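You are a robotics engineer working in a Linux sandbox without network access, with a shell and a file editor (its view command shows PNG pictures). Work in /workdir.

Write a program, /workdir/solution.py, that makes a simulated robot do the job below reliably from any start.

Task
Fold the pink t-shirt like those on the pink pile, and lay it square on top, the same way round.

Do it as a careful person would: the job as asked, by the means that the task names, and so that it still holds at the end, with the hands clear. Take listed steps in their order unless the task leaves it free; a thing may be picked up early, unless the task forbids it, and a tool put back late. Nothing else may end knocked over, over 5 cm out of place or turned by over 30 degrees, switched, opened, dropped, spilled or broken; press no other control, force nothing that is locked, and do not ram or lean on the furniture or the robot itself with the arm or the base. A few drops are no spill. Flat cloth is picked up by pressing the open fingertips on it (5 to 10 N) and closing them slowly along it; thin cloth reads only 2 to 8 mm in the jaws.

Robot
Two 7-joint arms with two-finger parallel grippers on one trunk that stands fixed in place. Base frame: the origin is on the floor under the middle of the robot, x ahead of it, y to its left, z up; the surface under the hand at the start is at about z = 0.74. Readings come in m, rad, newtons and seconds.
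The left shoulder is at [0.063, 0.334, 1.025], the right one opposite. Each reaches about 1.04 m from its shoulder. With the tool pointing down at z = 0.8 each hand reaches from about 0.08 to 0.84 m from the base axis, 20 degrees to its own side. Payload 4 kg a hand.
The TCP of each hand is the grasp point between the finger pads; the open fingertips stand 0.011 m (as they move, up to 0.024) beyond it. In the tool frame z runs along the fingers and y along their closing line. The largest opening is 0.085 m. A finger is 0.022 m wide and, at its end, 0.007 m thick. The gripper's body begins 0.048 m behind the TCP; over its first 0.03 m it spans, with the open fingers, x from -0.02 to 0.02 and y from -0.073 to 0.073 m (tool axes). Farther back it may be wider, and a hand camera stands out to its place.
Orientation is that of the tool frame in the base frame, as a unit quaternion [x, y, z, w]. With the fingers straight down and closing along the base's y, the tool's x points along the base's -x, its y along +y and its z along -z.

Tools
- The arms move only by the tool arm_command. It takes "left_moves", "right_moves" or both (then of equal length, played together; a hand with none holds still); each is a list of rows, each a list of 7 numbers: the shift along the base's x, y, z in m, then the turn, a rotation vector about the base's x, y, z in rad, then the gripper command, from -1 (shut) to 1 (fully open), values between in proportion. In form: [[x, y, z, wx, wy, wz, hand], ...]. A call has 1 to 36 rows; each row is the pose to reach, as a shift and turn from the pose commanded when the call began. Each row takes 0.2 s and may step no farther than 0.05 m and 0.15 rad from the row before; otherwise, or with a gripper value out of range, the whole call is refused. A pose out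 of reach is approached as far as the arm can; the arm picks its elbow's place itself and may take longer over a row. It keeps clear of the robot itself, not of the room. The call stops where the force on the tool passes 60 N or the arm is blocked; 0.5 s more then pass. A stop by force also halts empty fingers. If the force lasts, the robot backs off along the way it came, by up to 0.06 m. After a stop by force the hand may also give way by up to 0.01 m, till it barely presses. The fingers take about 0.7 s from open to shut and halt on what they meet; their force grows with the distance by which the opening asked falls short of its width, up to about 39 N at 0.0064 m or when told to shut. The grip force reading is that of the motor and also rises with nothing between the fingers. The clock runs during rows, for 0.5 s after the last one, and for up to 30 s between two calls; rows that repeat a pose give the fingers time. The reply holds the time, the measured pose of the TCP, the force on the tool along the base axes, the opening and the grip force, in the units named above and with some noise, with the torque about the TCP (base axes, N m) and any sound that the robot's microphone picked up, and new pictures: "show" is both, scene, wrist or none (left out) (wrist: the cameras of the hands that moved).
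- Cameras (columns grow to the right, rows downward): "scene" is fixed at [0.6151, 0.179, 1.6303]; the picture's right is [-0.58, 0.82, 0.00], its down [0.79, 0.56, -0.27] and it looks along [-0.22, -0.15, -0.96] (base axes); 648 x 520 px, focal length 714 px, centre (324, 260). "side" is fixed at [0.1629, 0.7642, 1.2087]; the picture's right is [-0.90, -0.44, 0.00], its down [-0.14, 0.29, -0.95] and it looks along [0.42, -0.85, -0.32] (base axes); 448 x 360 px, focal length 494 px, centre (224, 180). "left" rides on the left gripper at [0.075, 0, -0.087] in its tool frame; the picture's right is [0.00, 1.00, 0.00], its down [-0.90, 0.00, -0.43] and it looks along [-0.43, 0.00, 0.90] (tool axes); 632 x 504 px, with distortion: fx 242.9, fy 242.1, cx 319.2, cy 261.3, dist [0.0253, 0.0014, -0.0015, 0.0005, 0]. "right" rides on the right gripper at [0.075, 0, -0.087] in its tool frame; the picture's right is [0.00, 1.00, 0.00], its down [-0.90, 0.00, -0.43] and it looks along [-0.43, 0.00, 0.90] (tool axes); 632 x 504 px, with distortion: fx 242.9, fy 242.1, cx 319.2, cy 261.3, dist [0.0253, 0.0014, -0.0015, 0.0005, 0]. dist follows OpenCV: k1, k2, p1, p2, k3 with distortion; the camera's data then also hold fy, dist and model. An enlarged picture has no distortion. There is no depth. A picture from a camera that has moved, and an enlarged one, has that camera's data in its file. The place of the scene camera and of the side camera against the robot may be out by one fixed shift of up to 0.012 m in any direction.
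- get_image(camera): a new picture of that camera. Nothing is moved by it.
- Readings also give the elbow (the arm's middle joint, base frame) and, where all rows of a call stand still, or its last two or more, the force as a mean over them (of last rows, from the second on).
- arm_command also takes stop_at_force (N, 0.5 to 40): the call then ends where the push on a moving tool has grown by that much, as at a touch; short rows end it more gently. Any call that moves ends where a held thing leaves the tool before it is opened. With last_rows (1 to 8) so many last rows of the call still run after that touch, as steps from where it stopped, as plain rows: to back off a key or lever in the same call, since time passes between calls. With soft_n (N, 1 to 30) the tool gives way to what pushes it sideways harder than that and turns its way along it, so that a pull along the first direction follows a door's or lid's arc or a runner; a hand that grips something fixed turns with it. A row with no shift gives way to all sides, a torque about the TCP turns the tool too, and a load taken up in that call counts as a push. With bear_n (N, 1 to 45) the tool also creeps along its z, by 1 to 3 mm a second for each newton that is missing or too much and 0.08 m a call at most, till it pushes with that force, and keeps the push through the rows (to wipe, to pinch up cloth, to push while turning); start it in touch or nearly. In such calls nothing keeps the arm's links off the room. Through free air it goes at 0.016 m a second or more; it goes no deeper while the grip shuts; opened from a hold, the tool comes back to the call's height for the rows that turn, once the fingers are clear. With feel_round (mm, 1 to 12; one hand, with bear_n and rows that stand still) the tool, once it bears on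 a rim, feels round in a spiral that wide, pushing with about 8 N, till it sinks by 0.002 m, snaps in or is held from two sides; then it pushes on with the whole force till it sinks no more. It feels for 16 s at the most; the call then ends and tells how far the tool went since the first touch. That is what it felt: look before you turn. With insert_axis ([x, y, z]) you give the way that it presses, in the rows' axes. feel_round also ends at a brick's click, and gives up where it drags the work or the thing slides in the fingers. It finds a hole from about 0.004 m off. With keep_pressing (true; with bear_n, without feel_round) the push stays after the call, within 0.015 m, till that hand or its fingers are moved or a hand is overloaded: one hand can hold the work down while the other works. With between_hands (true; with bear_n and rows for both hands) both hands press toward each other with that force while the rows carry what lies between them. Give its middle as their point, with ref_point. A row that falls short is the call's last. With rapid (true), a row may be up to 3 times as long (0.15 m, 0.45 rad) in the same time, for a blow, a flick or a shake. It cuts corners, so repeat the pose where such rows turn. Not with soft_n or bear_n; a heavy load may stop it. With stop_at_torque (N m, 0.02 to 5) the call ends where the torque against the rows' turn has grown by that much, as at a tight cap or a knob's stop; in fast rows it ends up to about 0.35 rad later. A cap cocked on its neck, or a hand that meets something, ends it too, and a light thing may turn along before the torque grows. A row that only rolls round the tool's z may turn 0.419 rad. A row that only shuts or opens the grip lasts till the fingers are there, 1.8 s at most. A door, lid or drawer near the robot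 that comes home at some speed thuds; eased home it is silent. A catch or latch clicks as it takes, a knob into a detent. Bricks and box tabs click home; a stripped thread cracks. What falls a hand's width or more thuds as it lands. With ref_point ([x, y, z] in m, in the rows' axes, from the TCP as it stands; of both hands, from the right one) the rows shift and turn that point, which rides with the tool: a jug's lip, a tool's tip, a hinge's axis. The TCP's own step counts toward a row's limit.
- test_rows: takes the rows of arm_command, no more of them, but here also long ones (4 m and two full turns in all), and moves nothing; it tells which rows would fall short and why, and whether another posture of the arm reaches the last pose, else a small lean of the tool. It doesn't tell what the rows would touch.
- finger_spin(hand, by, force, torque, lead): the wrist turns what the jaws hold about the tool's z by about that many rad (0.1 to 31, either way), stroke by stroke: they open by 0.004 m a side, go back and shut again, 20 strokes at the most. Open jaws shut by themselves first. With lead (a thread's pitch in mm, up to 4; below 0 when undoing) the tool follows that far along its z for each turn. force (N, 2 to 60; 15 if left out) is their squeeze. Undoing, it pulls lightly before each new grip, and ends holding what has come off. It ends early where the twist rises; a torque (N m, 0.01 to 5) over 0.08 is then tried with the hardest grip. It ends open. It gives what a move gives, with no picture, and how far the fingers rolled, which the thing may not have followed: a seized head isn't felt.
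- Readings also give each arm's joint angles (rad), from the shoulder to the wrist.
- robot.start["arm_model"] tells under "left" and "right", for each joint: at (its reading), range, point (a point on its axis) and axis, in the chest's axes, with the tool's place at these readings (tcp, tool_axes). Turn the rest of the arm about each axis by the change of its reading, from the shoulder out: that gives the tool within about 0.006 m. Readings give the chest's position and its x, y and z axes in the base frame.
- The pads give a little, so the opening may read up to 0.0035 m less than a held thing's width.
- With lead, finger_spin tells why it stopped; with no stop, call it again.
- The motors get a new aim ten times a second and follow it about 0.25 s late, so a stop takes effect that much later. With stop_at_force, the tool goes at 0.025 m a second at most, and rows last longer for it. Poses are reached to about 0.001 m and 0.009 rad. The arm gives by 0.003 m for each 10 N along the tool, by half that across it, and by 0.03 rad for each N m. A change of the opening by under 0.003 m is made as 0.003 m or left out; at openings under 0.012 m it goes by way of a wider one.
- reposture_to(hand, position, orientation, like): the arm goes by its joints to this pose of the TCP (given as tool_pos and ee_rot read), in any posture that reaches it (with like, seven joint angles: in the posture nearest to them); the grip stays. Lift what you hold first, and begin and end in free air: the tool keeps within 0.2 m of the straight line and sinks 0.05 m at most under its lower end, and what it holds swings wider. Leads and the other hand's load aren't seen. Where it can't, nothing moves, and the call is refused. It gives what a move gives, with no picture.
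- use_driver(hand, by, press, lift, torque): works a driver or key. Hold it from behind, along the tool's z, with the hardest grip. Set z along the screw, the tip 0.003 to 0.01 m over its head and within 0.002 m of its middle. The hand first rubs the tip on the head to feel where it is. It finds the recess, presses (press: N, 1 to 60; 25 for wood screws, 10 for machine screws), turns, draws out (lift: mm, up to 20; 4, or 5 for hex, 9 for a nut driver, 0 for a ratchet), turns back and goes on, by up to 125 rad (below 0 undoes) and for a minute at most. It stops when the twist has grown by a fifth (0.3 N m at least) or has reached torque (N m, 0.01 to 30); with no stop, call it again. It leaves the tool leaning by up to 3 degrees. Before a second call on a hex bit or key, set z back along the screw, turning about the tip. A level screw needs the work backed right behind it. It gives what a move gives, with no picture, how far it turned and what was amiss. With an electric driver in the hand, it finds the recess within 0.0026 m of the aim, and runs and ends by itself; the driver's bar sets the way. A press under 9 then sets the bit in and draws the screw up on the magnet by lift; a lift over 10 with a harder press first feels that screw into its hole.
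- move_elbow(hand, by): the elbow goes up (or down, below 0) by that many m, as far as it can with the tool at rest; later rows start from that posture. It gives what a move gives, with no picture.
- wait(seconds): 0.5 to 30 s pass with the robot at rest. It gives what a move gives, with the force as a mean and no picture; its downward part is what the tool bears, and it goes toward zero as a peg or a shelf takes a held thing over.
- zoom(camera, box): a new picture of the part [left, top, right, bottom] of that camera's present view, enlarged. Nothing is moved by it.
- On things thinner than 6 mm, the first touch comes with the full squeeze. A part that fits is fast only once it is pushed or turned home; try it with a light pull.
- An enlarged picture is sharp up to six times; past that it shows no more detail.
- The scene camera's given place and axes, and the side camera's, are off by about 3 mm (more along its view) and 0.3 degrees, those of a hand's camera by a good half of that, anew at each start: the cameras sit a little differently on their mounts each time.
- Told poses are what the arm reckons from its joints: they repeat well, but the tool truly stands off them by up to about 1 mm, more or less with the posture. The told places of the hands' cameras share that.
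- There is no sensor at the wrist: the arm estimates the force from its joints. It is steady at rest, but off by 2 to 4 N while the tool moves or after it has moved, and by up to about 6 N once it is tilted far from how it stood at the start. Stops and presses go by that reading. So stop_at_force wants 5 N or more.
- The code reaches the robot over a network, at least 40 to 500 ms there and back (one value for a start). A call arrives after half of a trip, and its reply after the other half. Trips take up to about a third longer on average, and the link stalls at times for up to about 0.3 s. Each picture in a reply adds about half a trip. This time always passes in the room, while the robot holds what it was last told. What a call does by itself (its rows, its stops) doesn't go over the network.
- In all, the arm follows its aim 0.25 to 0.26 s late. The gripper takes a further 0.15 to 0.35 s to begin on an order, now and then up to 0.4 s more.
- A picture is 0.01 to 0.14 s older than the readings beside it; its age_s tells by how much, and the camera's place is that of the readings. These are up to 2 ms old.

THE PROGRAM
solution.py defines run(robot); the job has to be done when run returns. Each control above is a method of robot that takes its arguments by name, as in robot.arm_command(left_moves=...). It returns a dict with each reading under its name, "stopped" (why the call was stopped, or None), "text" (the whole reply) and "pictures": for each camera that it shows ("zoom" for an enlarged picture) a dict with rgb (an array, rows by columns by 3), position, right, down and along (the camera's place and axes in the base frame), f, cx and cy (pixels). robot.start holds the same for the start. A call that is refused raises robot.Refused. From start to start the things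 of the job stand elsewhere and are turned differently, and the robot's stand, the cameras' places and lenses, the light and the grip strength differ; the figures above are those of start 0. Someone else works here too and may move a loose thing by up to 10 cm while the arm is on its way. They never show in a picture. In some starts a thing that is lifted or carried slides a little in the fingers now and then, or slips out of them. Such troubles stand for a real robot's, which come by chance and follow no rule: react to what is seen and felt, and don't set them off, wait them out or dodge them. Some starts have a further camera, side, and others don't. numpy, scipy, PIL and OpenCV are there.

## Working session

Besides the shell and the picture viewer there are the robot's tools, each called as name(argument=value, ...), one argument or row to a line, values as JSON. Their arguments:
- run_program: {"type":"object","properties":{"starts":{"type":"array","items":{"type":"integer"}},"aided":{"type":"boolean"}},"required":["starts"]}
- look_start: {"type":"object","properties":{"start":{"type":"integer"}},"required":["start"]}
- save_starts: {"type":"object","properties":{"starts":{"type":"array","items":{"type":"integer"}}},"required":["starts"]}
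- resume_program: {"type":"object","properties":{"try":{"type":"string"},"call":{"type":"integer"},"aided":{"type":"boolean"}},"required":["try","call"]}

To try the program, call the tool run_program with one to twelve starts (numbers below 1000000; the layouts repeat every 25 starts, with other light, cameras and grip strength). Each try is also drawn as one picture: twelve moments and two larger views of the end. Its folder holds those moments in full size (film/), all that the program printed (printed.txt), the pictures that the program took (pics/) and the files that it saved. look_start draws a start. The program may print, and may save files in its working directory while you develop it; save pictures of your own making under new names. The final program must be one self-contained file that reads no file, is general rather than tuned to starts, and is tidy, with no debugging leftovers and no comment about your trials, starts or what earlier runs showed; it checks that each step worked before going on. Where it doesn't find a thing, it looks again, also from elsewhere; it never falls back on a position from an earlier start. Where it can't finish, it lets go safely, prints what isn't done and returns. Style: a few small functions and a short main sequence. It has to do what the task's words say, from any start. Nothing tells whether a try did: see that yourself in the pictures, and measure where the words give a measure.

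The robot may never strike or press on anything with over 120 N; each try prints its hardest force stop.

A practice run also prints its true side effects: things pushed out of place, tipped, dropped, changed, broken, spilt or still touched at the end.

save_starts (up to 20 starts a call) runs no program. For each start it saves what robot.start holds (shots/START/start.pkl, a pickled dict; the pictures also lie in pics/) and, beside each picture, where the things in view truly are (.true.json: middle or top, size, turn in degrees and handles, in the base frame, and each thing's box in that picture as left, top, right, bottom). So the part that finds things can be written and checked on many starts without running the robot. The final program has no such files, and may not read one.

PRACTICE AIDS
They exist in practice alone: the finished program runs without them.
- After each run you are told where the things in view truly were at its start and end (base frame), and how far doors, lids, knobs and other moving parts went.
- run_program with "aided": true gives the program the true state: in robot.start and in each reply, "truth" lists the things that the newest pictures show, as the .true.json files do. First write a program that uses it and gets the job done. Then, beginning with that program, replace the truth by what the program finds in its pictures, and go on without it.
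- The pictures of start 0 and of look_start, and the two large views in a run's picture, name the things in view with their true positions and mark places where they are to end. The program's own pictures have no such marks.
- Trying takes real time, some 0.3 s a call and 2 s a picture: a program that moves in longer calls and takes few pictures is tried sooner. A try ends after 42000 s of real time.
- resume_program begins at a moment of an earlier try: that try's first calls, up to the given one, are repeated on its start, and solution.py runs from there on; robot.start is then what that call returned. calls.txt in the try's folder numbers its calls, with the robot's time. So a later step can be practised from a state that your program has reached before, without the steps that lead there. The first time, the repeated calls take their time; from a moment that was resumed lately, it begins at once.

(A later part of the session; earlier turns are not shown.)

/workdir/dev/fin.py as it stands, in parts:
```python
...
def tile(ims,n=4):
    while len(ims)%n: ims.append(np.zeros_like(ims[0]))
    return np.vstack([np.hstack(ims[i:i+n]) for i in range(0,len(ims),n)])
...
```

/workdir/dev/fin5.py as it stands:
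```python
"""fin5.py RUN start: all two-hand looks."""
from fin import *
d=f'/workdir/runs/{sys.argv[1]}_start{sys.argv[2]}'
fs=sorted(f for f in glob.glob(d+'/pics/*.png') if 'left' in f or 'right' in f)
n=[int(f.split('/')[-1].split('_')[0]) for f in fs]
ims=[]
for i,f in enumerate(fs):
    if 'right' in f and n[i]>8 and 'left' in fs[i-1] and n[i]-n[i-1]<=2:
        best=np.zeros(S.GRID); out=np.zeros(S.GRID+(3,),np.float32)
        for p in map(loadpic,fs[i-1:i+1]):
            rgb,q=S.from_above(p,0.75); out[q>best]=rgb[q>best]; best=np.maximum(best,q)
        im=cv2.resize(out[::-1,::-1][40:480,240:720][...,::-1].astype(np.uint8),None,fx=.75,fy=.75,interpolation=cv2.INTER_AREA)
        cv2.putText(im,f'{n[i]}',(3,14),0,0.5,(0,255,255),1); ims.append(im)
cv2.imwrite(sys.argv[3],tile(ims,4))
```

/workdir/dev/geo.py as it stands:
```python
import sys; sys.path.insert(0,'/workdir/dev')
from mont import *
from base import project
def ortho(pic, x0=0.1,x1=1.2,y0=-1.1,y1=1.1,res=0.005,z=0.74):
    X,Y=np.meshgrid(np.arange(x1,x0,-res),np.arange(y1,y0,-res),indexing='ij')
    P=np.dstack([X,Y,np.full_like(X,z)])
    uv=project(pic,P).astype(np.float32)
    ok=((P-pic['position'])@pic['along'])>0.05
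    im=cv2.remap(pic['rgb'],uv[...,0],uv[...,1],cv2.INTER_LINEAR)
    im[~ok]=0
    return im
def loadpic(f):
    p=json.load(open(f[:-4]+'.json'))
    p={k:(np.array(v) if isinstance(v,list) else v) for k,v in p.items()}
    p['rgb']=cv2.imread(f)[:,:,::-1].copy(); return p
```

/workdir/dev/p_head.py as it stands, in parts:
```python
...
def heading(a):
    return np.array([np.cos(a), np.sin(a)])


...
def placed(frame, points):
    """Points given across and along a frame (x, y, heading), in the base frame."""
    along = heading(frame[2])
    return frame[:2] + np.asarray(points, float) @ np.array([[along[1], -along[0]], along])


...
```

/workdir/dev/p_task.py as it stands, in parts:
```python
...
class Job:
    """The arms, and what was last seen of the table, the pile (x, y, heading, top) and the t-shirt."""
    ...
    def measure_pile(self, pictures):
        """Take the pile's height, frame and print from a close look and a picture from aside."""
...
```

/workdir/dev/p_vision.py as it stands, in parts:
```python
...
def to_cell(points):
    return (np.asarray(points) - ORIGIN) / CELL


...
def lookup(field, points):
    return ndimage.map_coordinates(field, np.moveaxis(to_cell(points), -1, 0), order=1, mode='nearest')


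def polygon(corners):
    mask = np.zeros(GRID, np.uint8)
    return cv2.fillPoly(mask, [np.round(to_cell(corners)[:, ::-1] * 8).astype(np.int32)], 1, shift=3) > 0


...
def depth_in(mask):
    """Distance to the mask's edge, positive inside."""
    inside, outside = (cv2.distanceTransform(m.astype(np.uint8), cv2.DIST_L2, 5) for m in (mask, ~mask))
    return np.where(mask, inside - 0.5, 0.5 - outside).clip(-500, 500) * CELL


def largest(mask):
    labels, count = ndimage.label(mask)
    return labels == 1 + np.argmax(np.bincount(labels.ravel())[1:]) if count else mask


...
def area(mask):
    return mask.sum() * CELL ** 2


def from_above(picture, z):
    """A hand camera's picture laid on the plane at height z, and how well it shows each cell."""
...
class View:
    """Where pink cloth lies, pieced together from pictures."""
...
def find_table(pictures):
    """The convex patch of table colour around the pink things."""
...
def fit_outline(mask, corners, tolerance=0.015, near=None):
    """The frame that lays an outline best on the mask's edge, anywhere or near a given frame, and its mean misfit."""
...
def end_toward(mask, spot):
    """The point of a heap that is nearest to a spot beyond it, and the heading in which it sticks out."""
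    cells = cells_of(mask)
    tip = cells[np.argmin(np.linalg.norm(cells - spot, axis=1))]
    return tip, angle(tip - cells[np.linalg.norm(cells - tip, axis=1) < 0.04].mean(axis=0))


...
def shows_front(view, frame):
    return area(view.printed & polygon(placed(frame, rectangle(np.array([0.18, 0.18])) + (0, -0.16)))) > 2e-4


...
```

```bash
cd /workdir; cd dev; python3 fin.py 039
```

```text
(no output)
```

View /workdir/tmp/a.png

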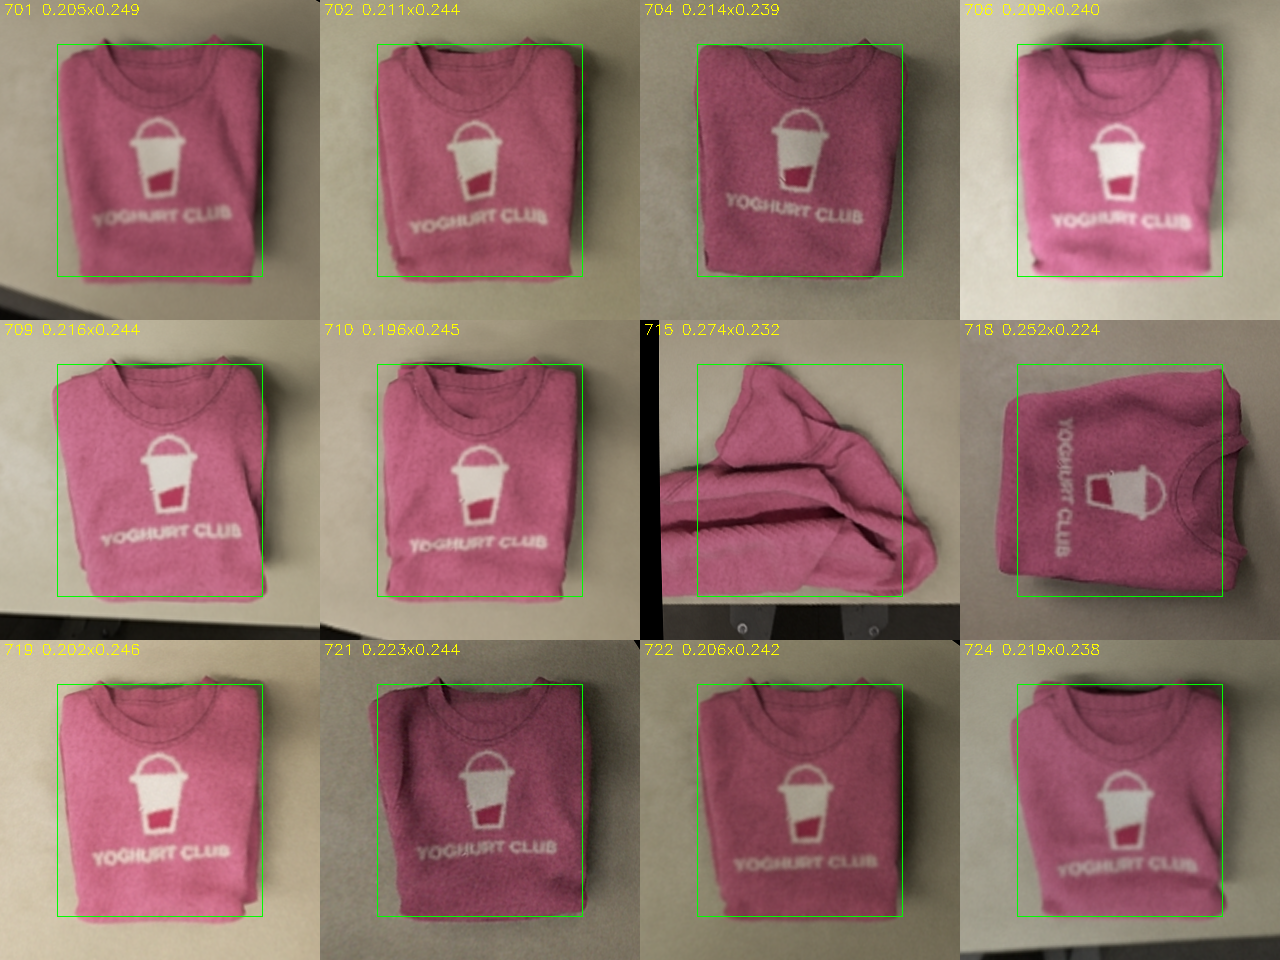

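```bash
cd /workdir; cmp solution.py dev/final_039.py && echo same; cd dev; sed -i 's/fx=.75,fy=.75/fx=.62,fy=.62/; s/tile(ims,4))$/tile(ims,6))/' fin5.py; python3 fin5.py 039 715 /workdir/tmp/b715.png
```

```text
same
```

View /workdir/tmp/b715.png

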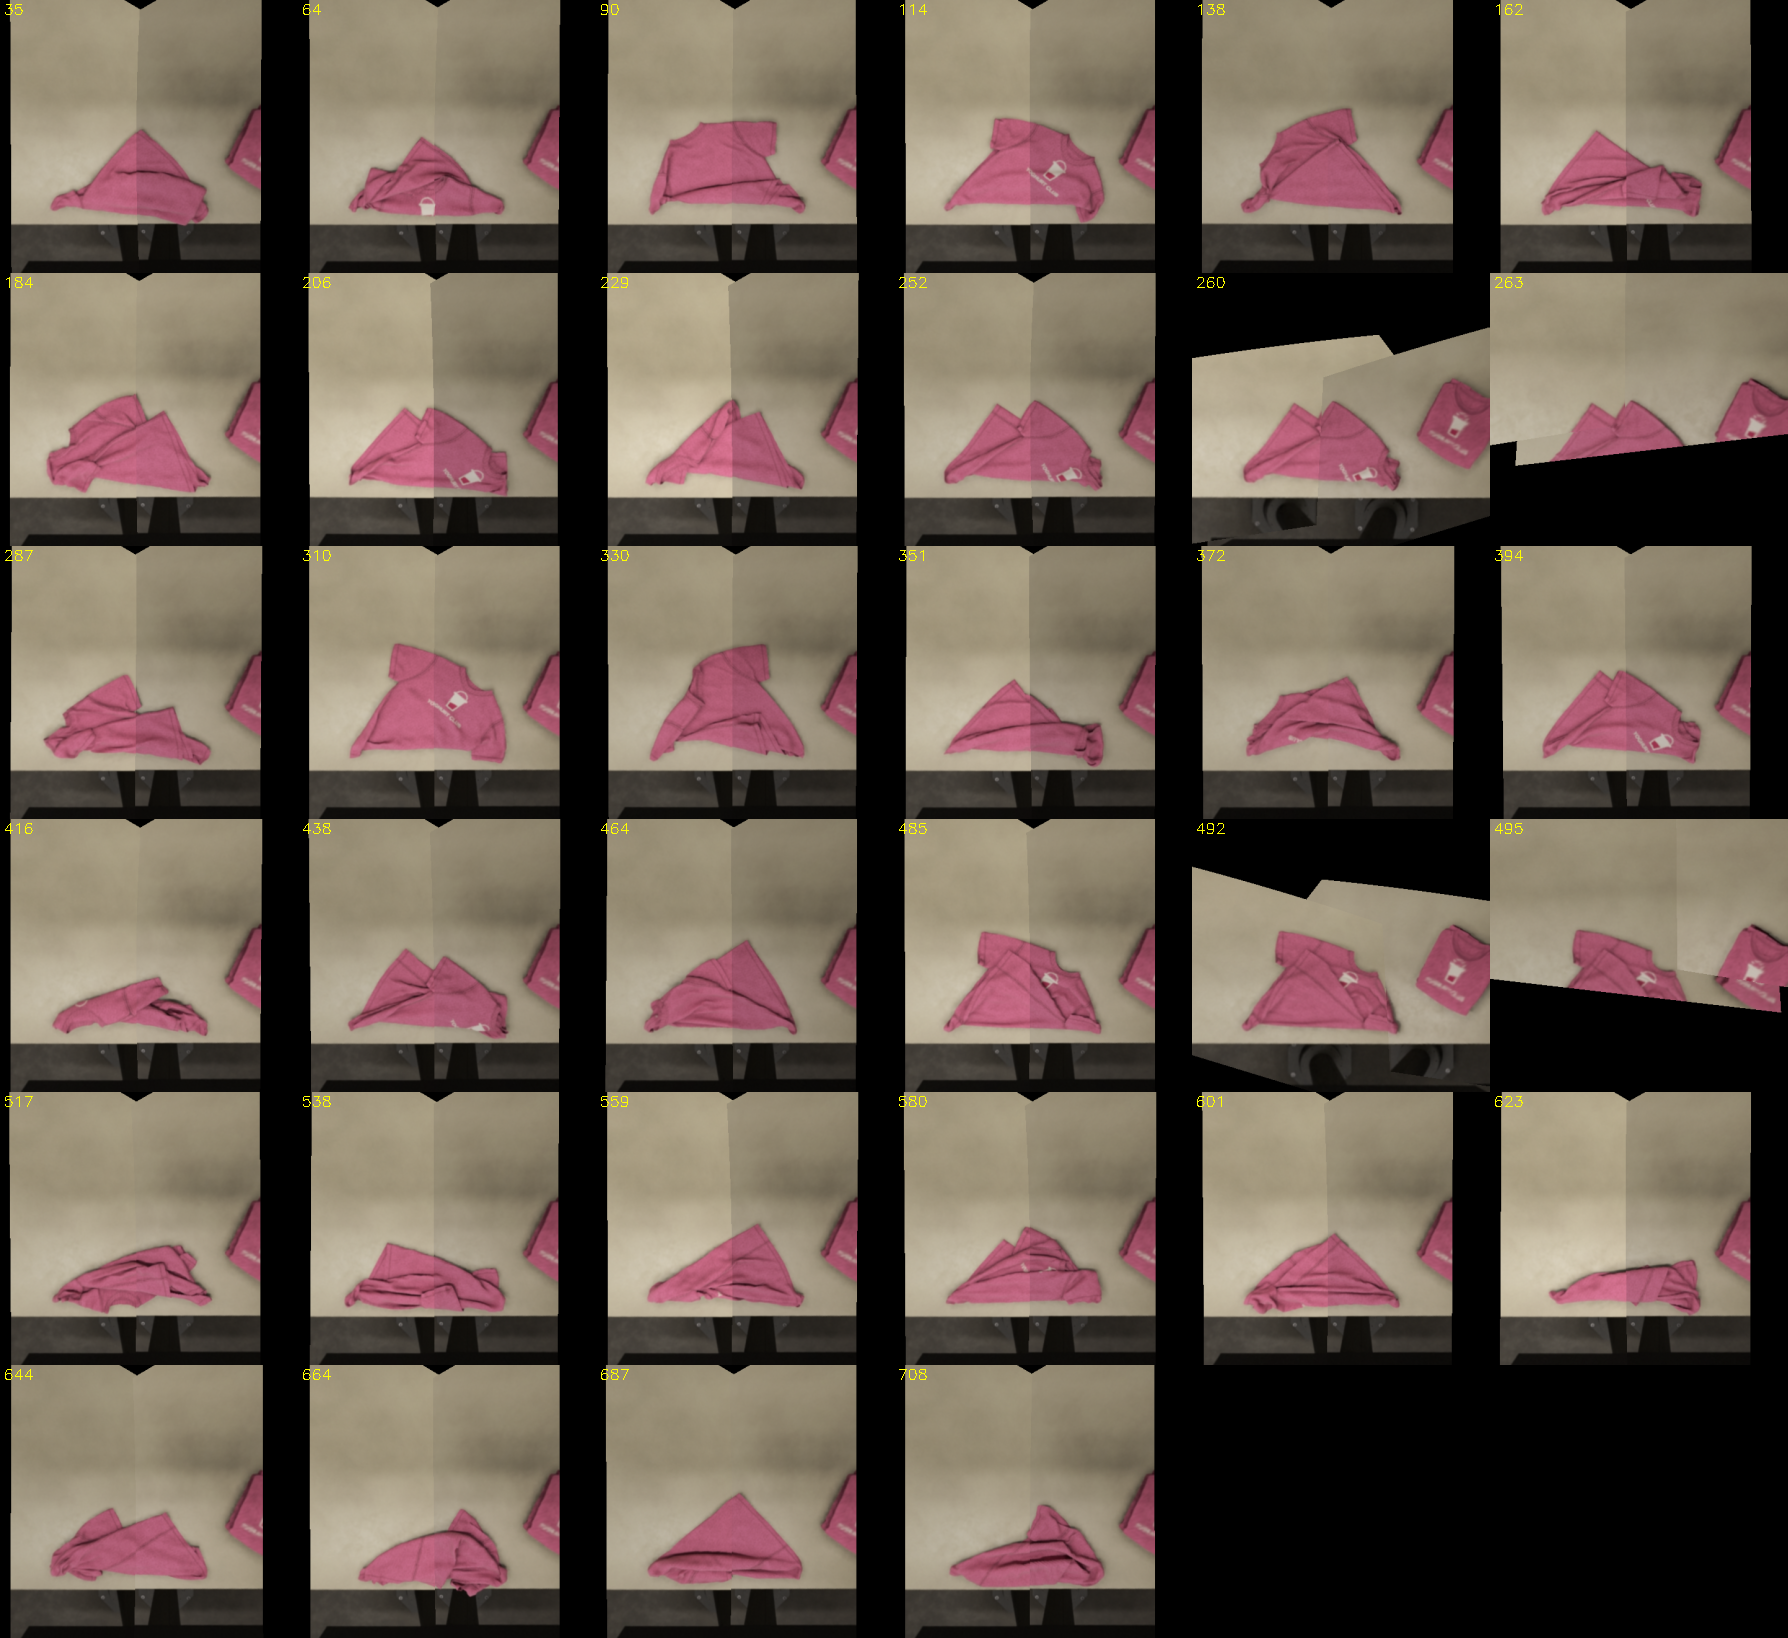

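```bash
cd /workdir/dev; nproc; cat > spr.py <<'E'
"""spr.py: cache of every look after a shake-out (and its trail picture) in the final-build runs."""
from fin import *
import pickle, os
from multiprocessing import Pool
def one(d):
    fs=sorted(f for f in glob.glob(d+'/pics/*.png') if ('left' in f or 'right' in f) and '000_' not in f)
    if len(fs)<8: return []
    n=[int(f.split('/')[-1].split('_')[0]) for f in fs]
    job=S.Job.__new__(S.Job); job.pile=None
    ps=[loadpic(f) for f in fs[:4]]; job.table=S.find_table(ps)
    job.look_down=lambda *a: loadpic(fs[4]); job.measure_pile(ps)
    out=[]
    for i in range(7,len(fs)):
        if 'right' in fs[i] and 'left' in fs[i-1] and n[i]-n[i-1]<=2 and 'right' in fs[i-2] and n[i-2]-n[i-3]>4 and n[i-1]-n[i-2]>6:
            t=loadpic(fs[i-2])
            if np.linalg.norm(t['position'][:2]-job.pile[:2])<0.13: continue
            v=S.View([loadpic(f) for f in fs[i-1:i+1]],S.TABLE+.005,job.pile); m=S.largest(v.cloth&(S.depth_in(job.table)>-.08))
            if S.area(m)<.003: continue
            frame,error=S.fit_outline(m,S.SHOULDERS)
            cover=S.area(m)/S.area(S.polygon(S.placed(frame,S.OUTLINE)))
            out.append(dict(run=d.split('/')[-1],n=n[i],files=fs[i-2:i+1],mask=np.packbits(m),printed=np.packbits(v.printed),frame=frame,error=error,cover=cover,front=S.shows_front(v,frame),
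                 sleeves=S.lookup(S.depth_in(m),S.placed(frame,S.SLEEVES)),pile=job.pile,next=fs[i+1:i+5]))
    return out
if __name__=='__main__':
    ds=[d for r in sys.argv[1].split(',') for d in sorted(glob.glob(f'/workdir/runs/{r}*'))]
    with Pool(2) as p: R=sum(p.map(one,ds,1),[])
    pickle.dump(R,open(sys.argv[2],'wb'))
    for r in R: print(r['run'],r['n'],'err %.4f cover %.2f'%(r['error'],r['cover']),r['front']*1,np.round(r['sleeves'],3),np.round(r['frame'],2))
E
time python3 spr.py 039_start715 s715.pkl
cat > trl.py <<'E'
from fin import *
import pickle
R=pickle.load(open(sys.argv[1],'rb')); ims=[]
for r in R[int(sys.argv[2]):int(sys.argv[3])]:
    p=loadpic(r['files'][0]); rgb,q=S.from_above(p,0.745); rgb[q<=0]*=0.5
    strip=S.largest(S.View([p],pile=r['pile']).cloth); tip,out=S.end_toward(strip,np.array([.6,-.1])-10*S.heading(S.TRAIL))
    im=rgb[...,::-1].astype(np.uint8).copy(); g=tip-0.02*S.heading(out)
    for s in (-1,1): cv2.circle(im,tuple(np.round(S.to_cell(g+s*0.02*S.heading(out))[::-1]).astype(int).tolist()),2,(0,255,0),-1)
    im=im[150:340,480:790][::-1,::-1].copy()
    cv2.putText(im,f"{r['run'][-3:]}/{r['n']} {tip[1]:.2f}",(3,14),0,0.5,(0,255,255),1); ims.append(im)
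cv2.imwrite('/workdir/tmp/a.png',tile(ims,6))
E
python3 trl.py s715.pkl 0 30
```

```text
2
039_start715 35 err 0.0088 cover 0.46 0 [ 0.016 -0.147] [ 0.41 -0.12 -1.35]
039_start715 64 err 0.0096 cover 0.39 0 [ 0.017 -0.201] [ 0.39 -0.08 -1.32]
039_start715 90 err 0.0075 cover 0.58 0 [-0.013  0.016] [0.63 0.24 0.55]
039_start715 114 err 0.0063 cover 0.58 1 [ 0.018 -0.026] [ 0.58 -0.09 -0.8 ]
039_start715 138 err 0.0082 cover 0.58 0 [-0.018  0.017] [0.59 0.29 0.9 ]
039_start715 162 err 0.0097 cover 0.45 0 [-0.213  0.016] [0.39 0.34 1.44]
039_start715 184 err 0.0084 cover 0.60 0 [-0.101  0.019] [0.51 0.34 1.04]
039_start715 206 err 0.0092 cover 0.54 1 [ 0.018 -0.14 ] [ 0.44 -0.14 -1.16]
039_start715 229 err 0.0102 cover 0.43 0 [-0.183  0.016] [0.43 0.28 1.3 ]
039_start715 252 err 0.0088 cover 0.50 0 [ 0.017 -0.161] [ 0.43 -0.14 -1.28]
039_start715 287 err 0.0089 cover 0.47 0 [-0.147  0.018] [0.47 0.35 1.09]
039_start715 310 err 0.0072 cover 0.68 1 [0.021 0.015] [ 0.63 -0.08 -0.83]
039_start715 330 err 0.0089 cover 0.61 0 [0.016 0.018] [0.64 0.26 0.83]
039_start715 351 err 0.0098 cover 0.41 0 [-0.23   0.017] [0.4  0.33 1.34]
039_start715 372 err 0.0087 cover 0.39 0 [-0.08   0.018] [0.53 0.28 0.8 ]
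039_start715 394 err 0.0093 cover 0.53 1 [ 0.017 -0.13 ] [ 0.47 -0.13 -1.17]
039_start715 416 err 0.0092 cover 0.31 0 [0.014 0.003] [ 0.52  0.04 -0.15]
039_start715 438 err 0.0090 cover 0.49 0 [-0.237  0.017] [0.38 0.32 1.52]
039_start715 464 err 0.0092 cover 0.50 0 [ 0.015 -0.186] [ 0.4  -0.11 -1.54]
039_start715 485 err 0.0071 cover 0.59 1 [0.024 0.002] [ 0.6  -0.05 -0.77]
039_start715 517 err 0.0089 cover 0.37 0 [ 0.035 -0.034] [ 0.35  0.14 -3.04]
039_start715 538 err 0.0101 cover 0.44 0 [ 0.016 -0.126] [ 0.45 -0.03 -0.86]
039_start715 559 err 0.0091 cover 0.42 0 [ 0.016 -0.223] [ 0.36 -0.13 -1.61]
039_start715 580 err 0.0102 cover 0.43 1 [ 0.013 -0.058] [0.59 0.12 0.27]
039_start715 601 err 0.0090 cover 0.42 0 [ 0.017 -0.045] [0.57 0.1  0.16]
039_start715 623 err 0.0099 cover 0.33 0 [-0.012  0.045] [0.49 0.11 0.07]
039_start715 644 err 0.0092 cover 0.46 0 [0.016 0.018] [ 0.57  0.1  -0.02]
039_start715 664 err 0.0096 cover 0.46 0 [0.019 0.014] [0.52 0.11 0.14]
039_start715 687 err 0.0098 cover 0.48 0 [ 0.064 -0.054] [ 0.34  0.18 -3.09]
039_start715 708 err 0.0097 cover 0.42 0 [ 0.062 -0.032] [ 0.32  0.15 -3.13]
real	0m18.446s
user	0m19.161s
sys	0m0.260s
```

View /workdir/tmp/a.png

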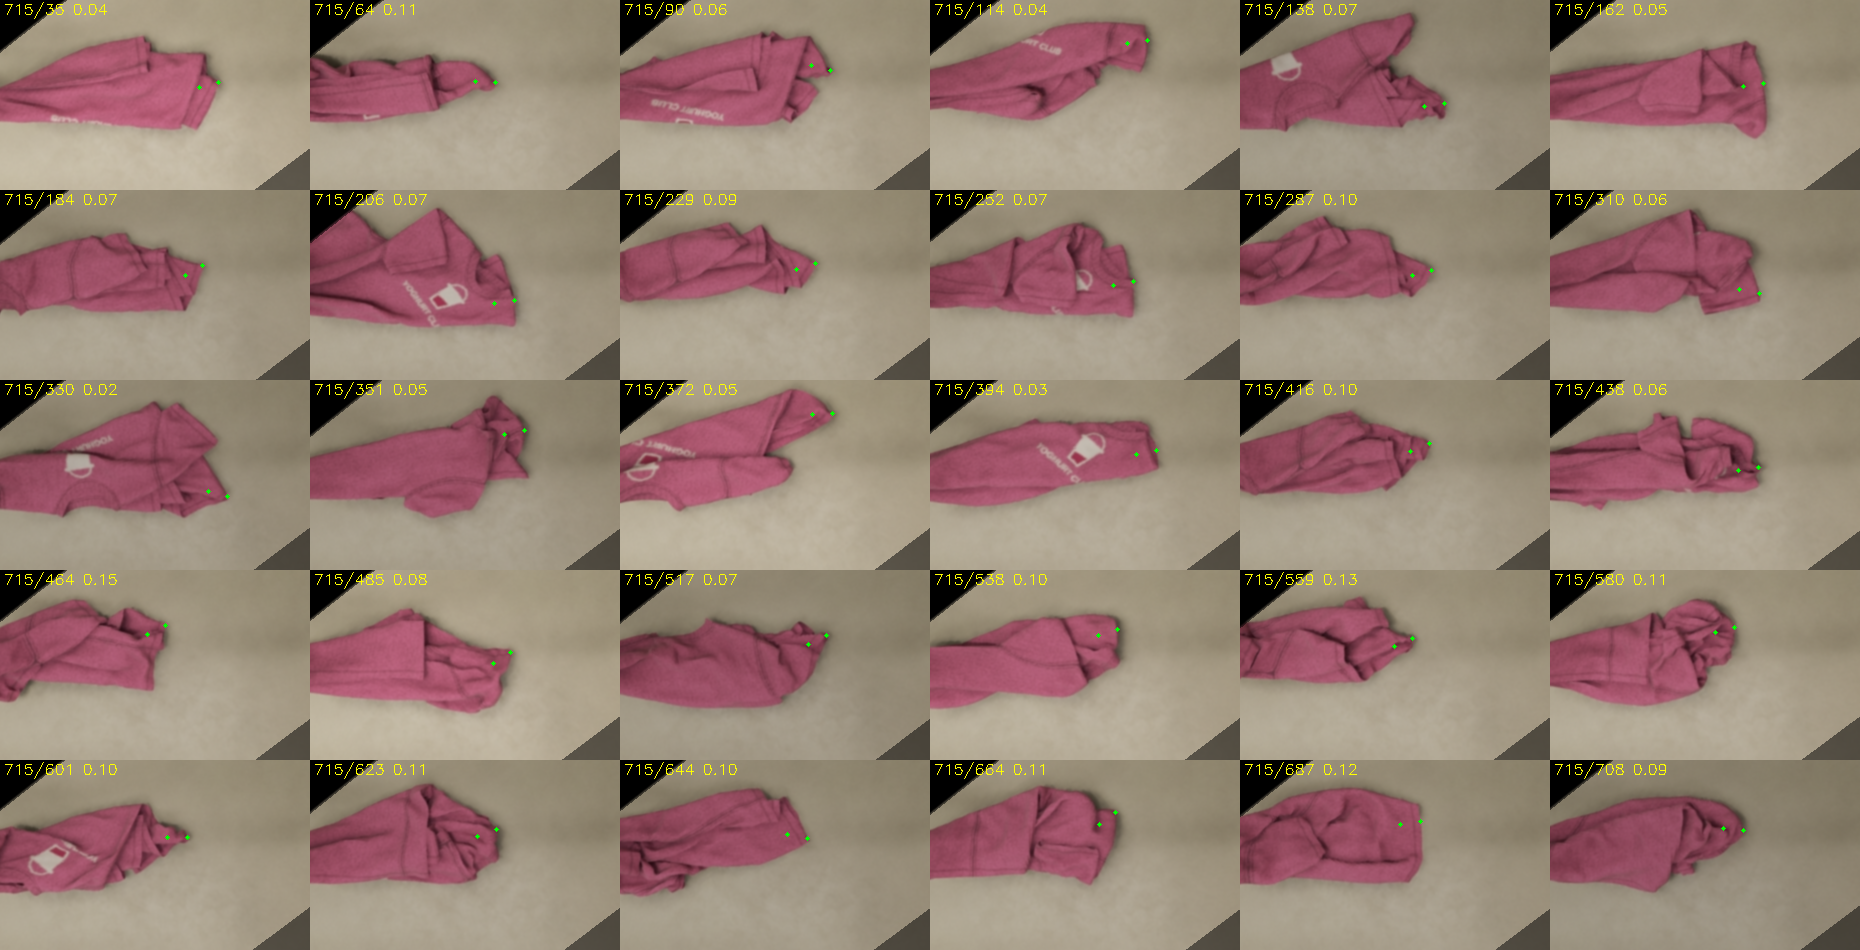

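```bash
cd /workdir/dev; (OMP_NUM_THREADS=1 nohup python3 spr.py 021,022,023,024,026,027,032,033,039 sall.pkl > sall.txt 2>&1 &) ; echo started
```

```text
started
```

```bash
cd /workdir; cmp solution.py dev/final_039.py && echo same; ls -la dev/sall.* ; wc -l dev/sall.txt; pgrep -af spr.py; wc -l solution.py
```

```text
same
-rw-r--r-- 1 agent agent 0 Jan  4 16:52 dev/sall.txt
0 dev/sall.txt
1284 solution.py
```

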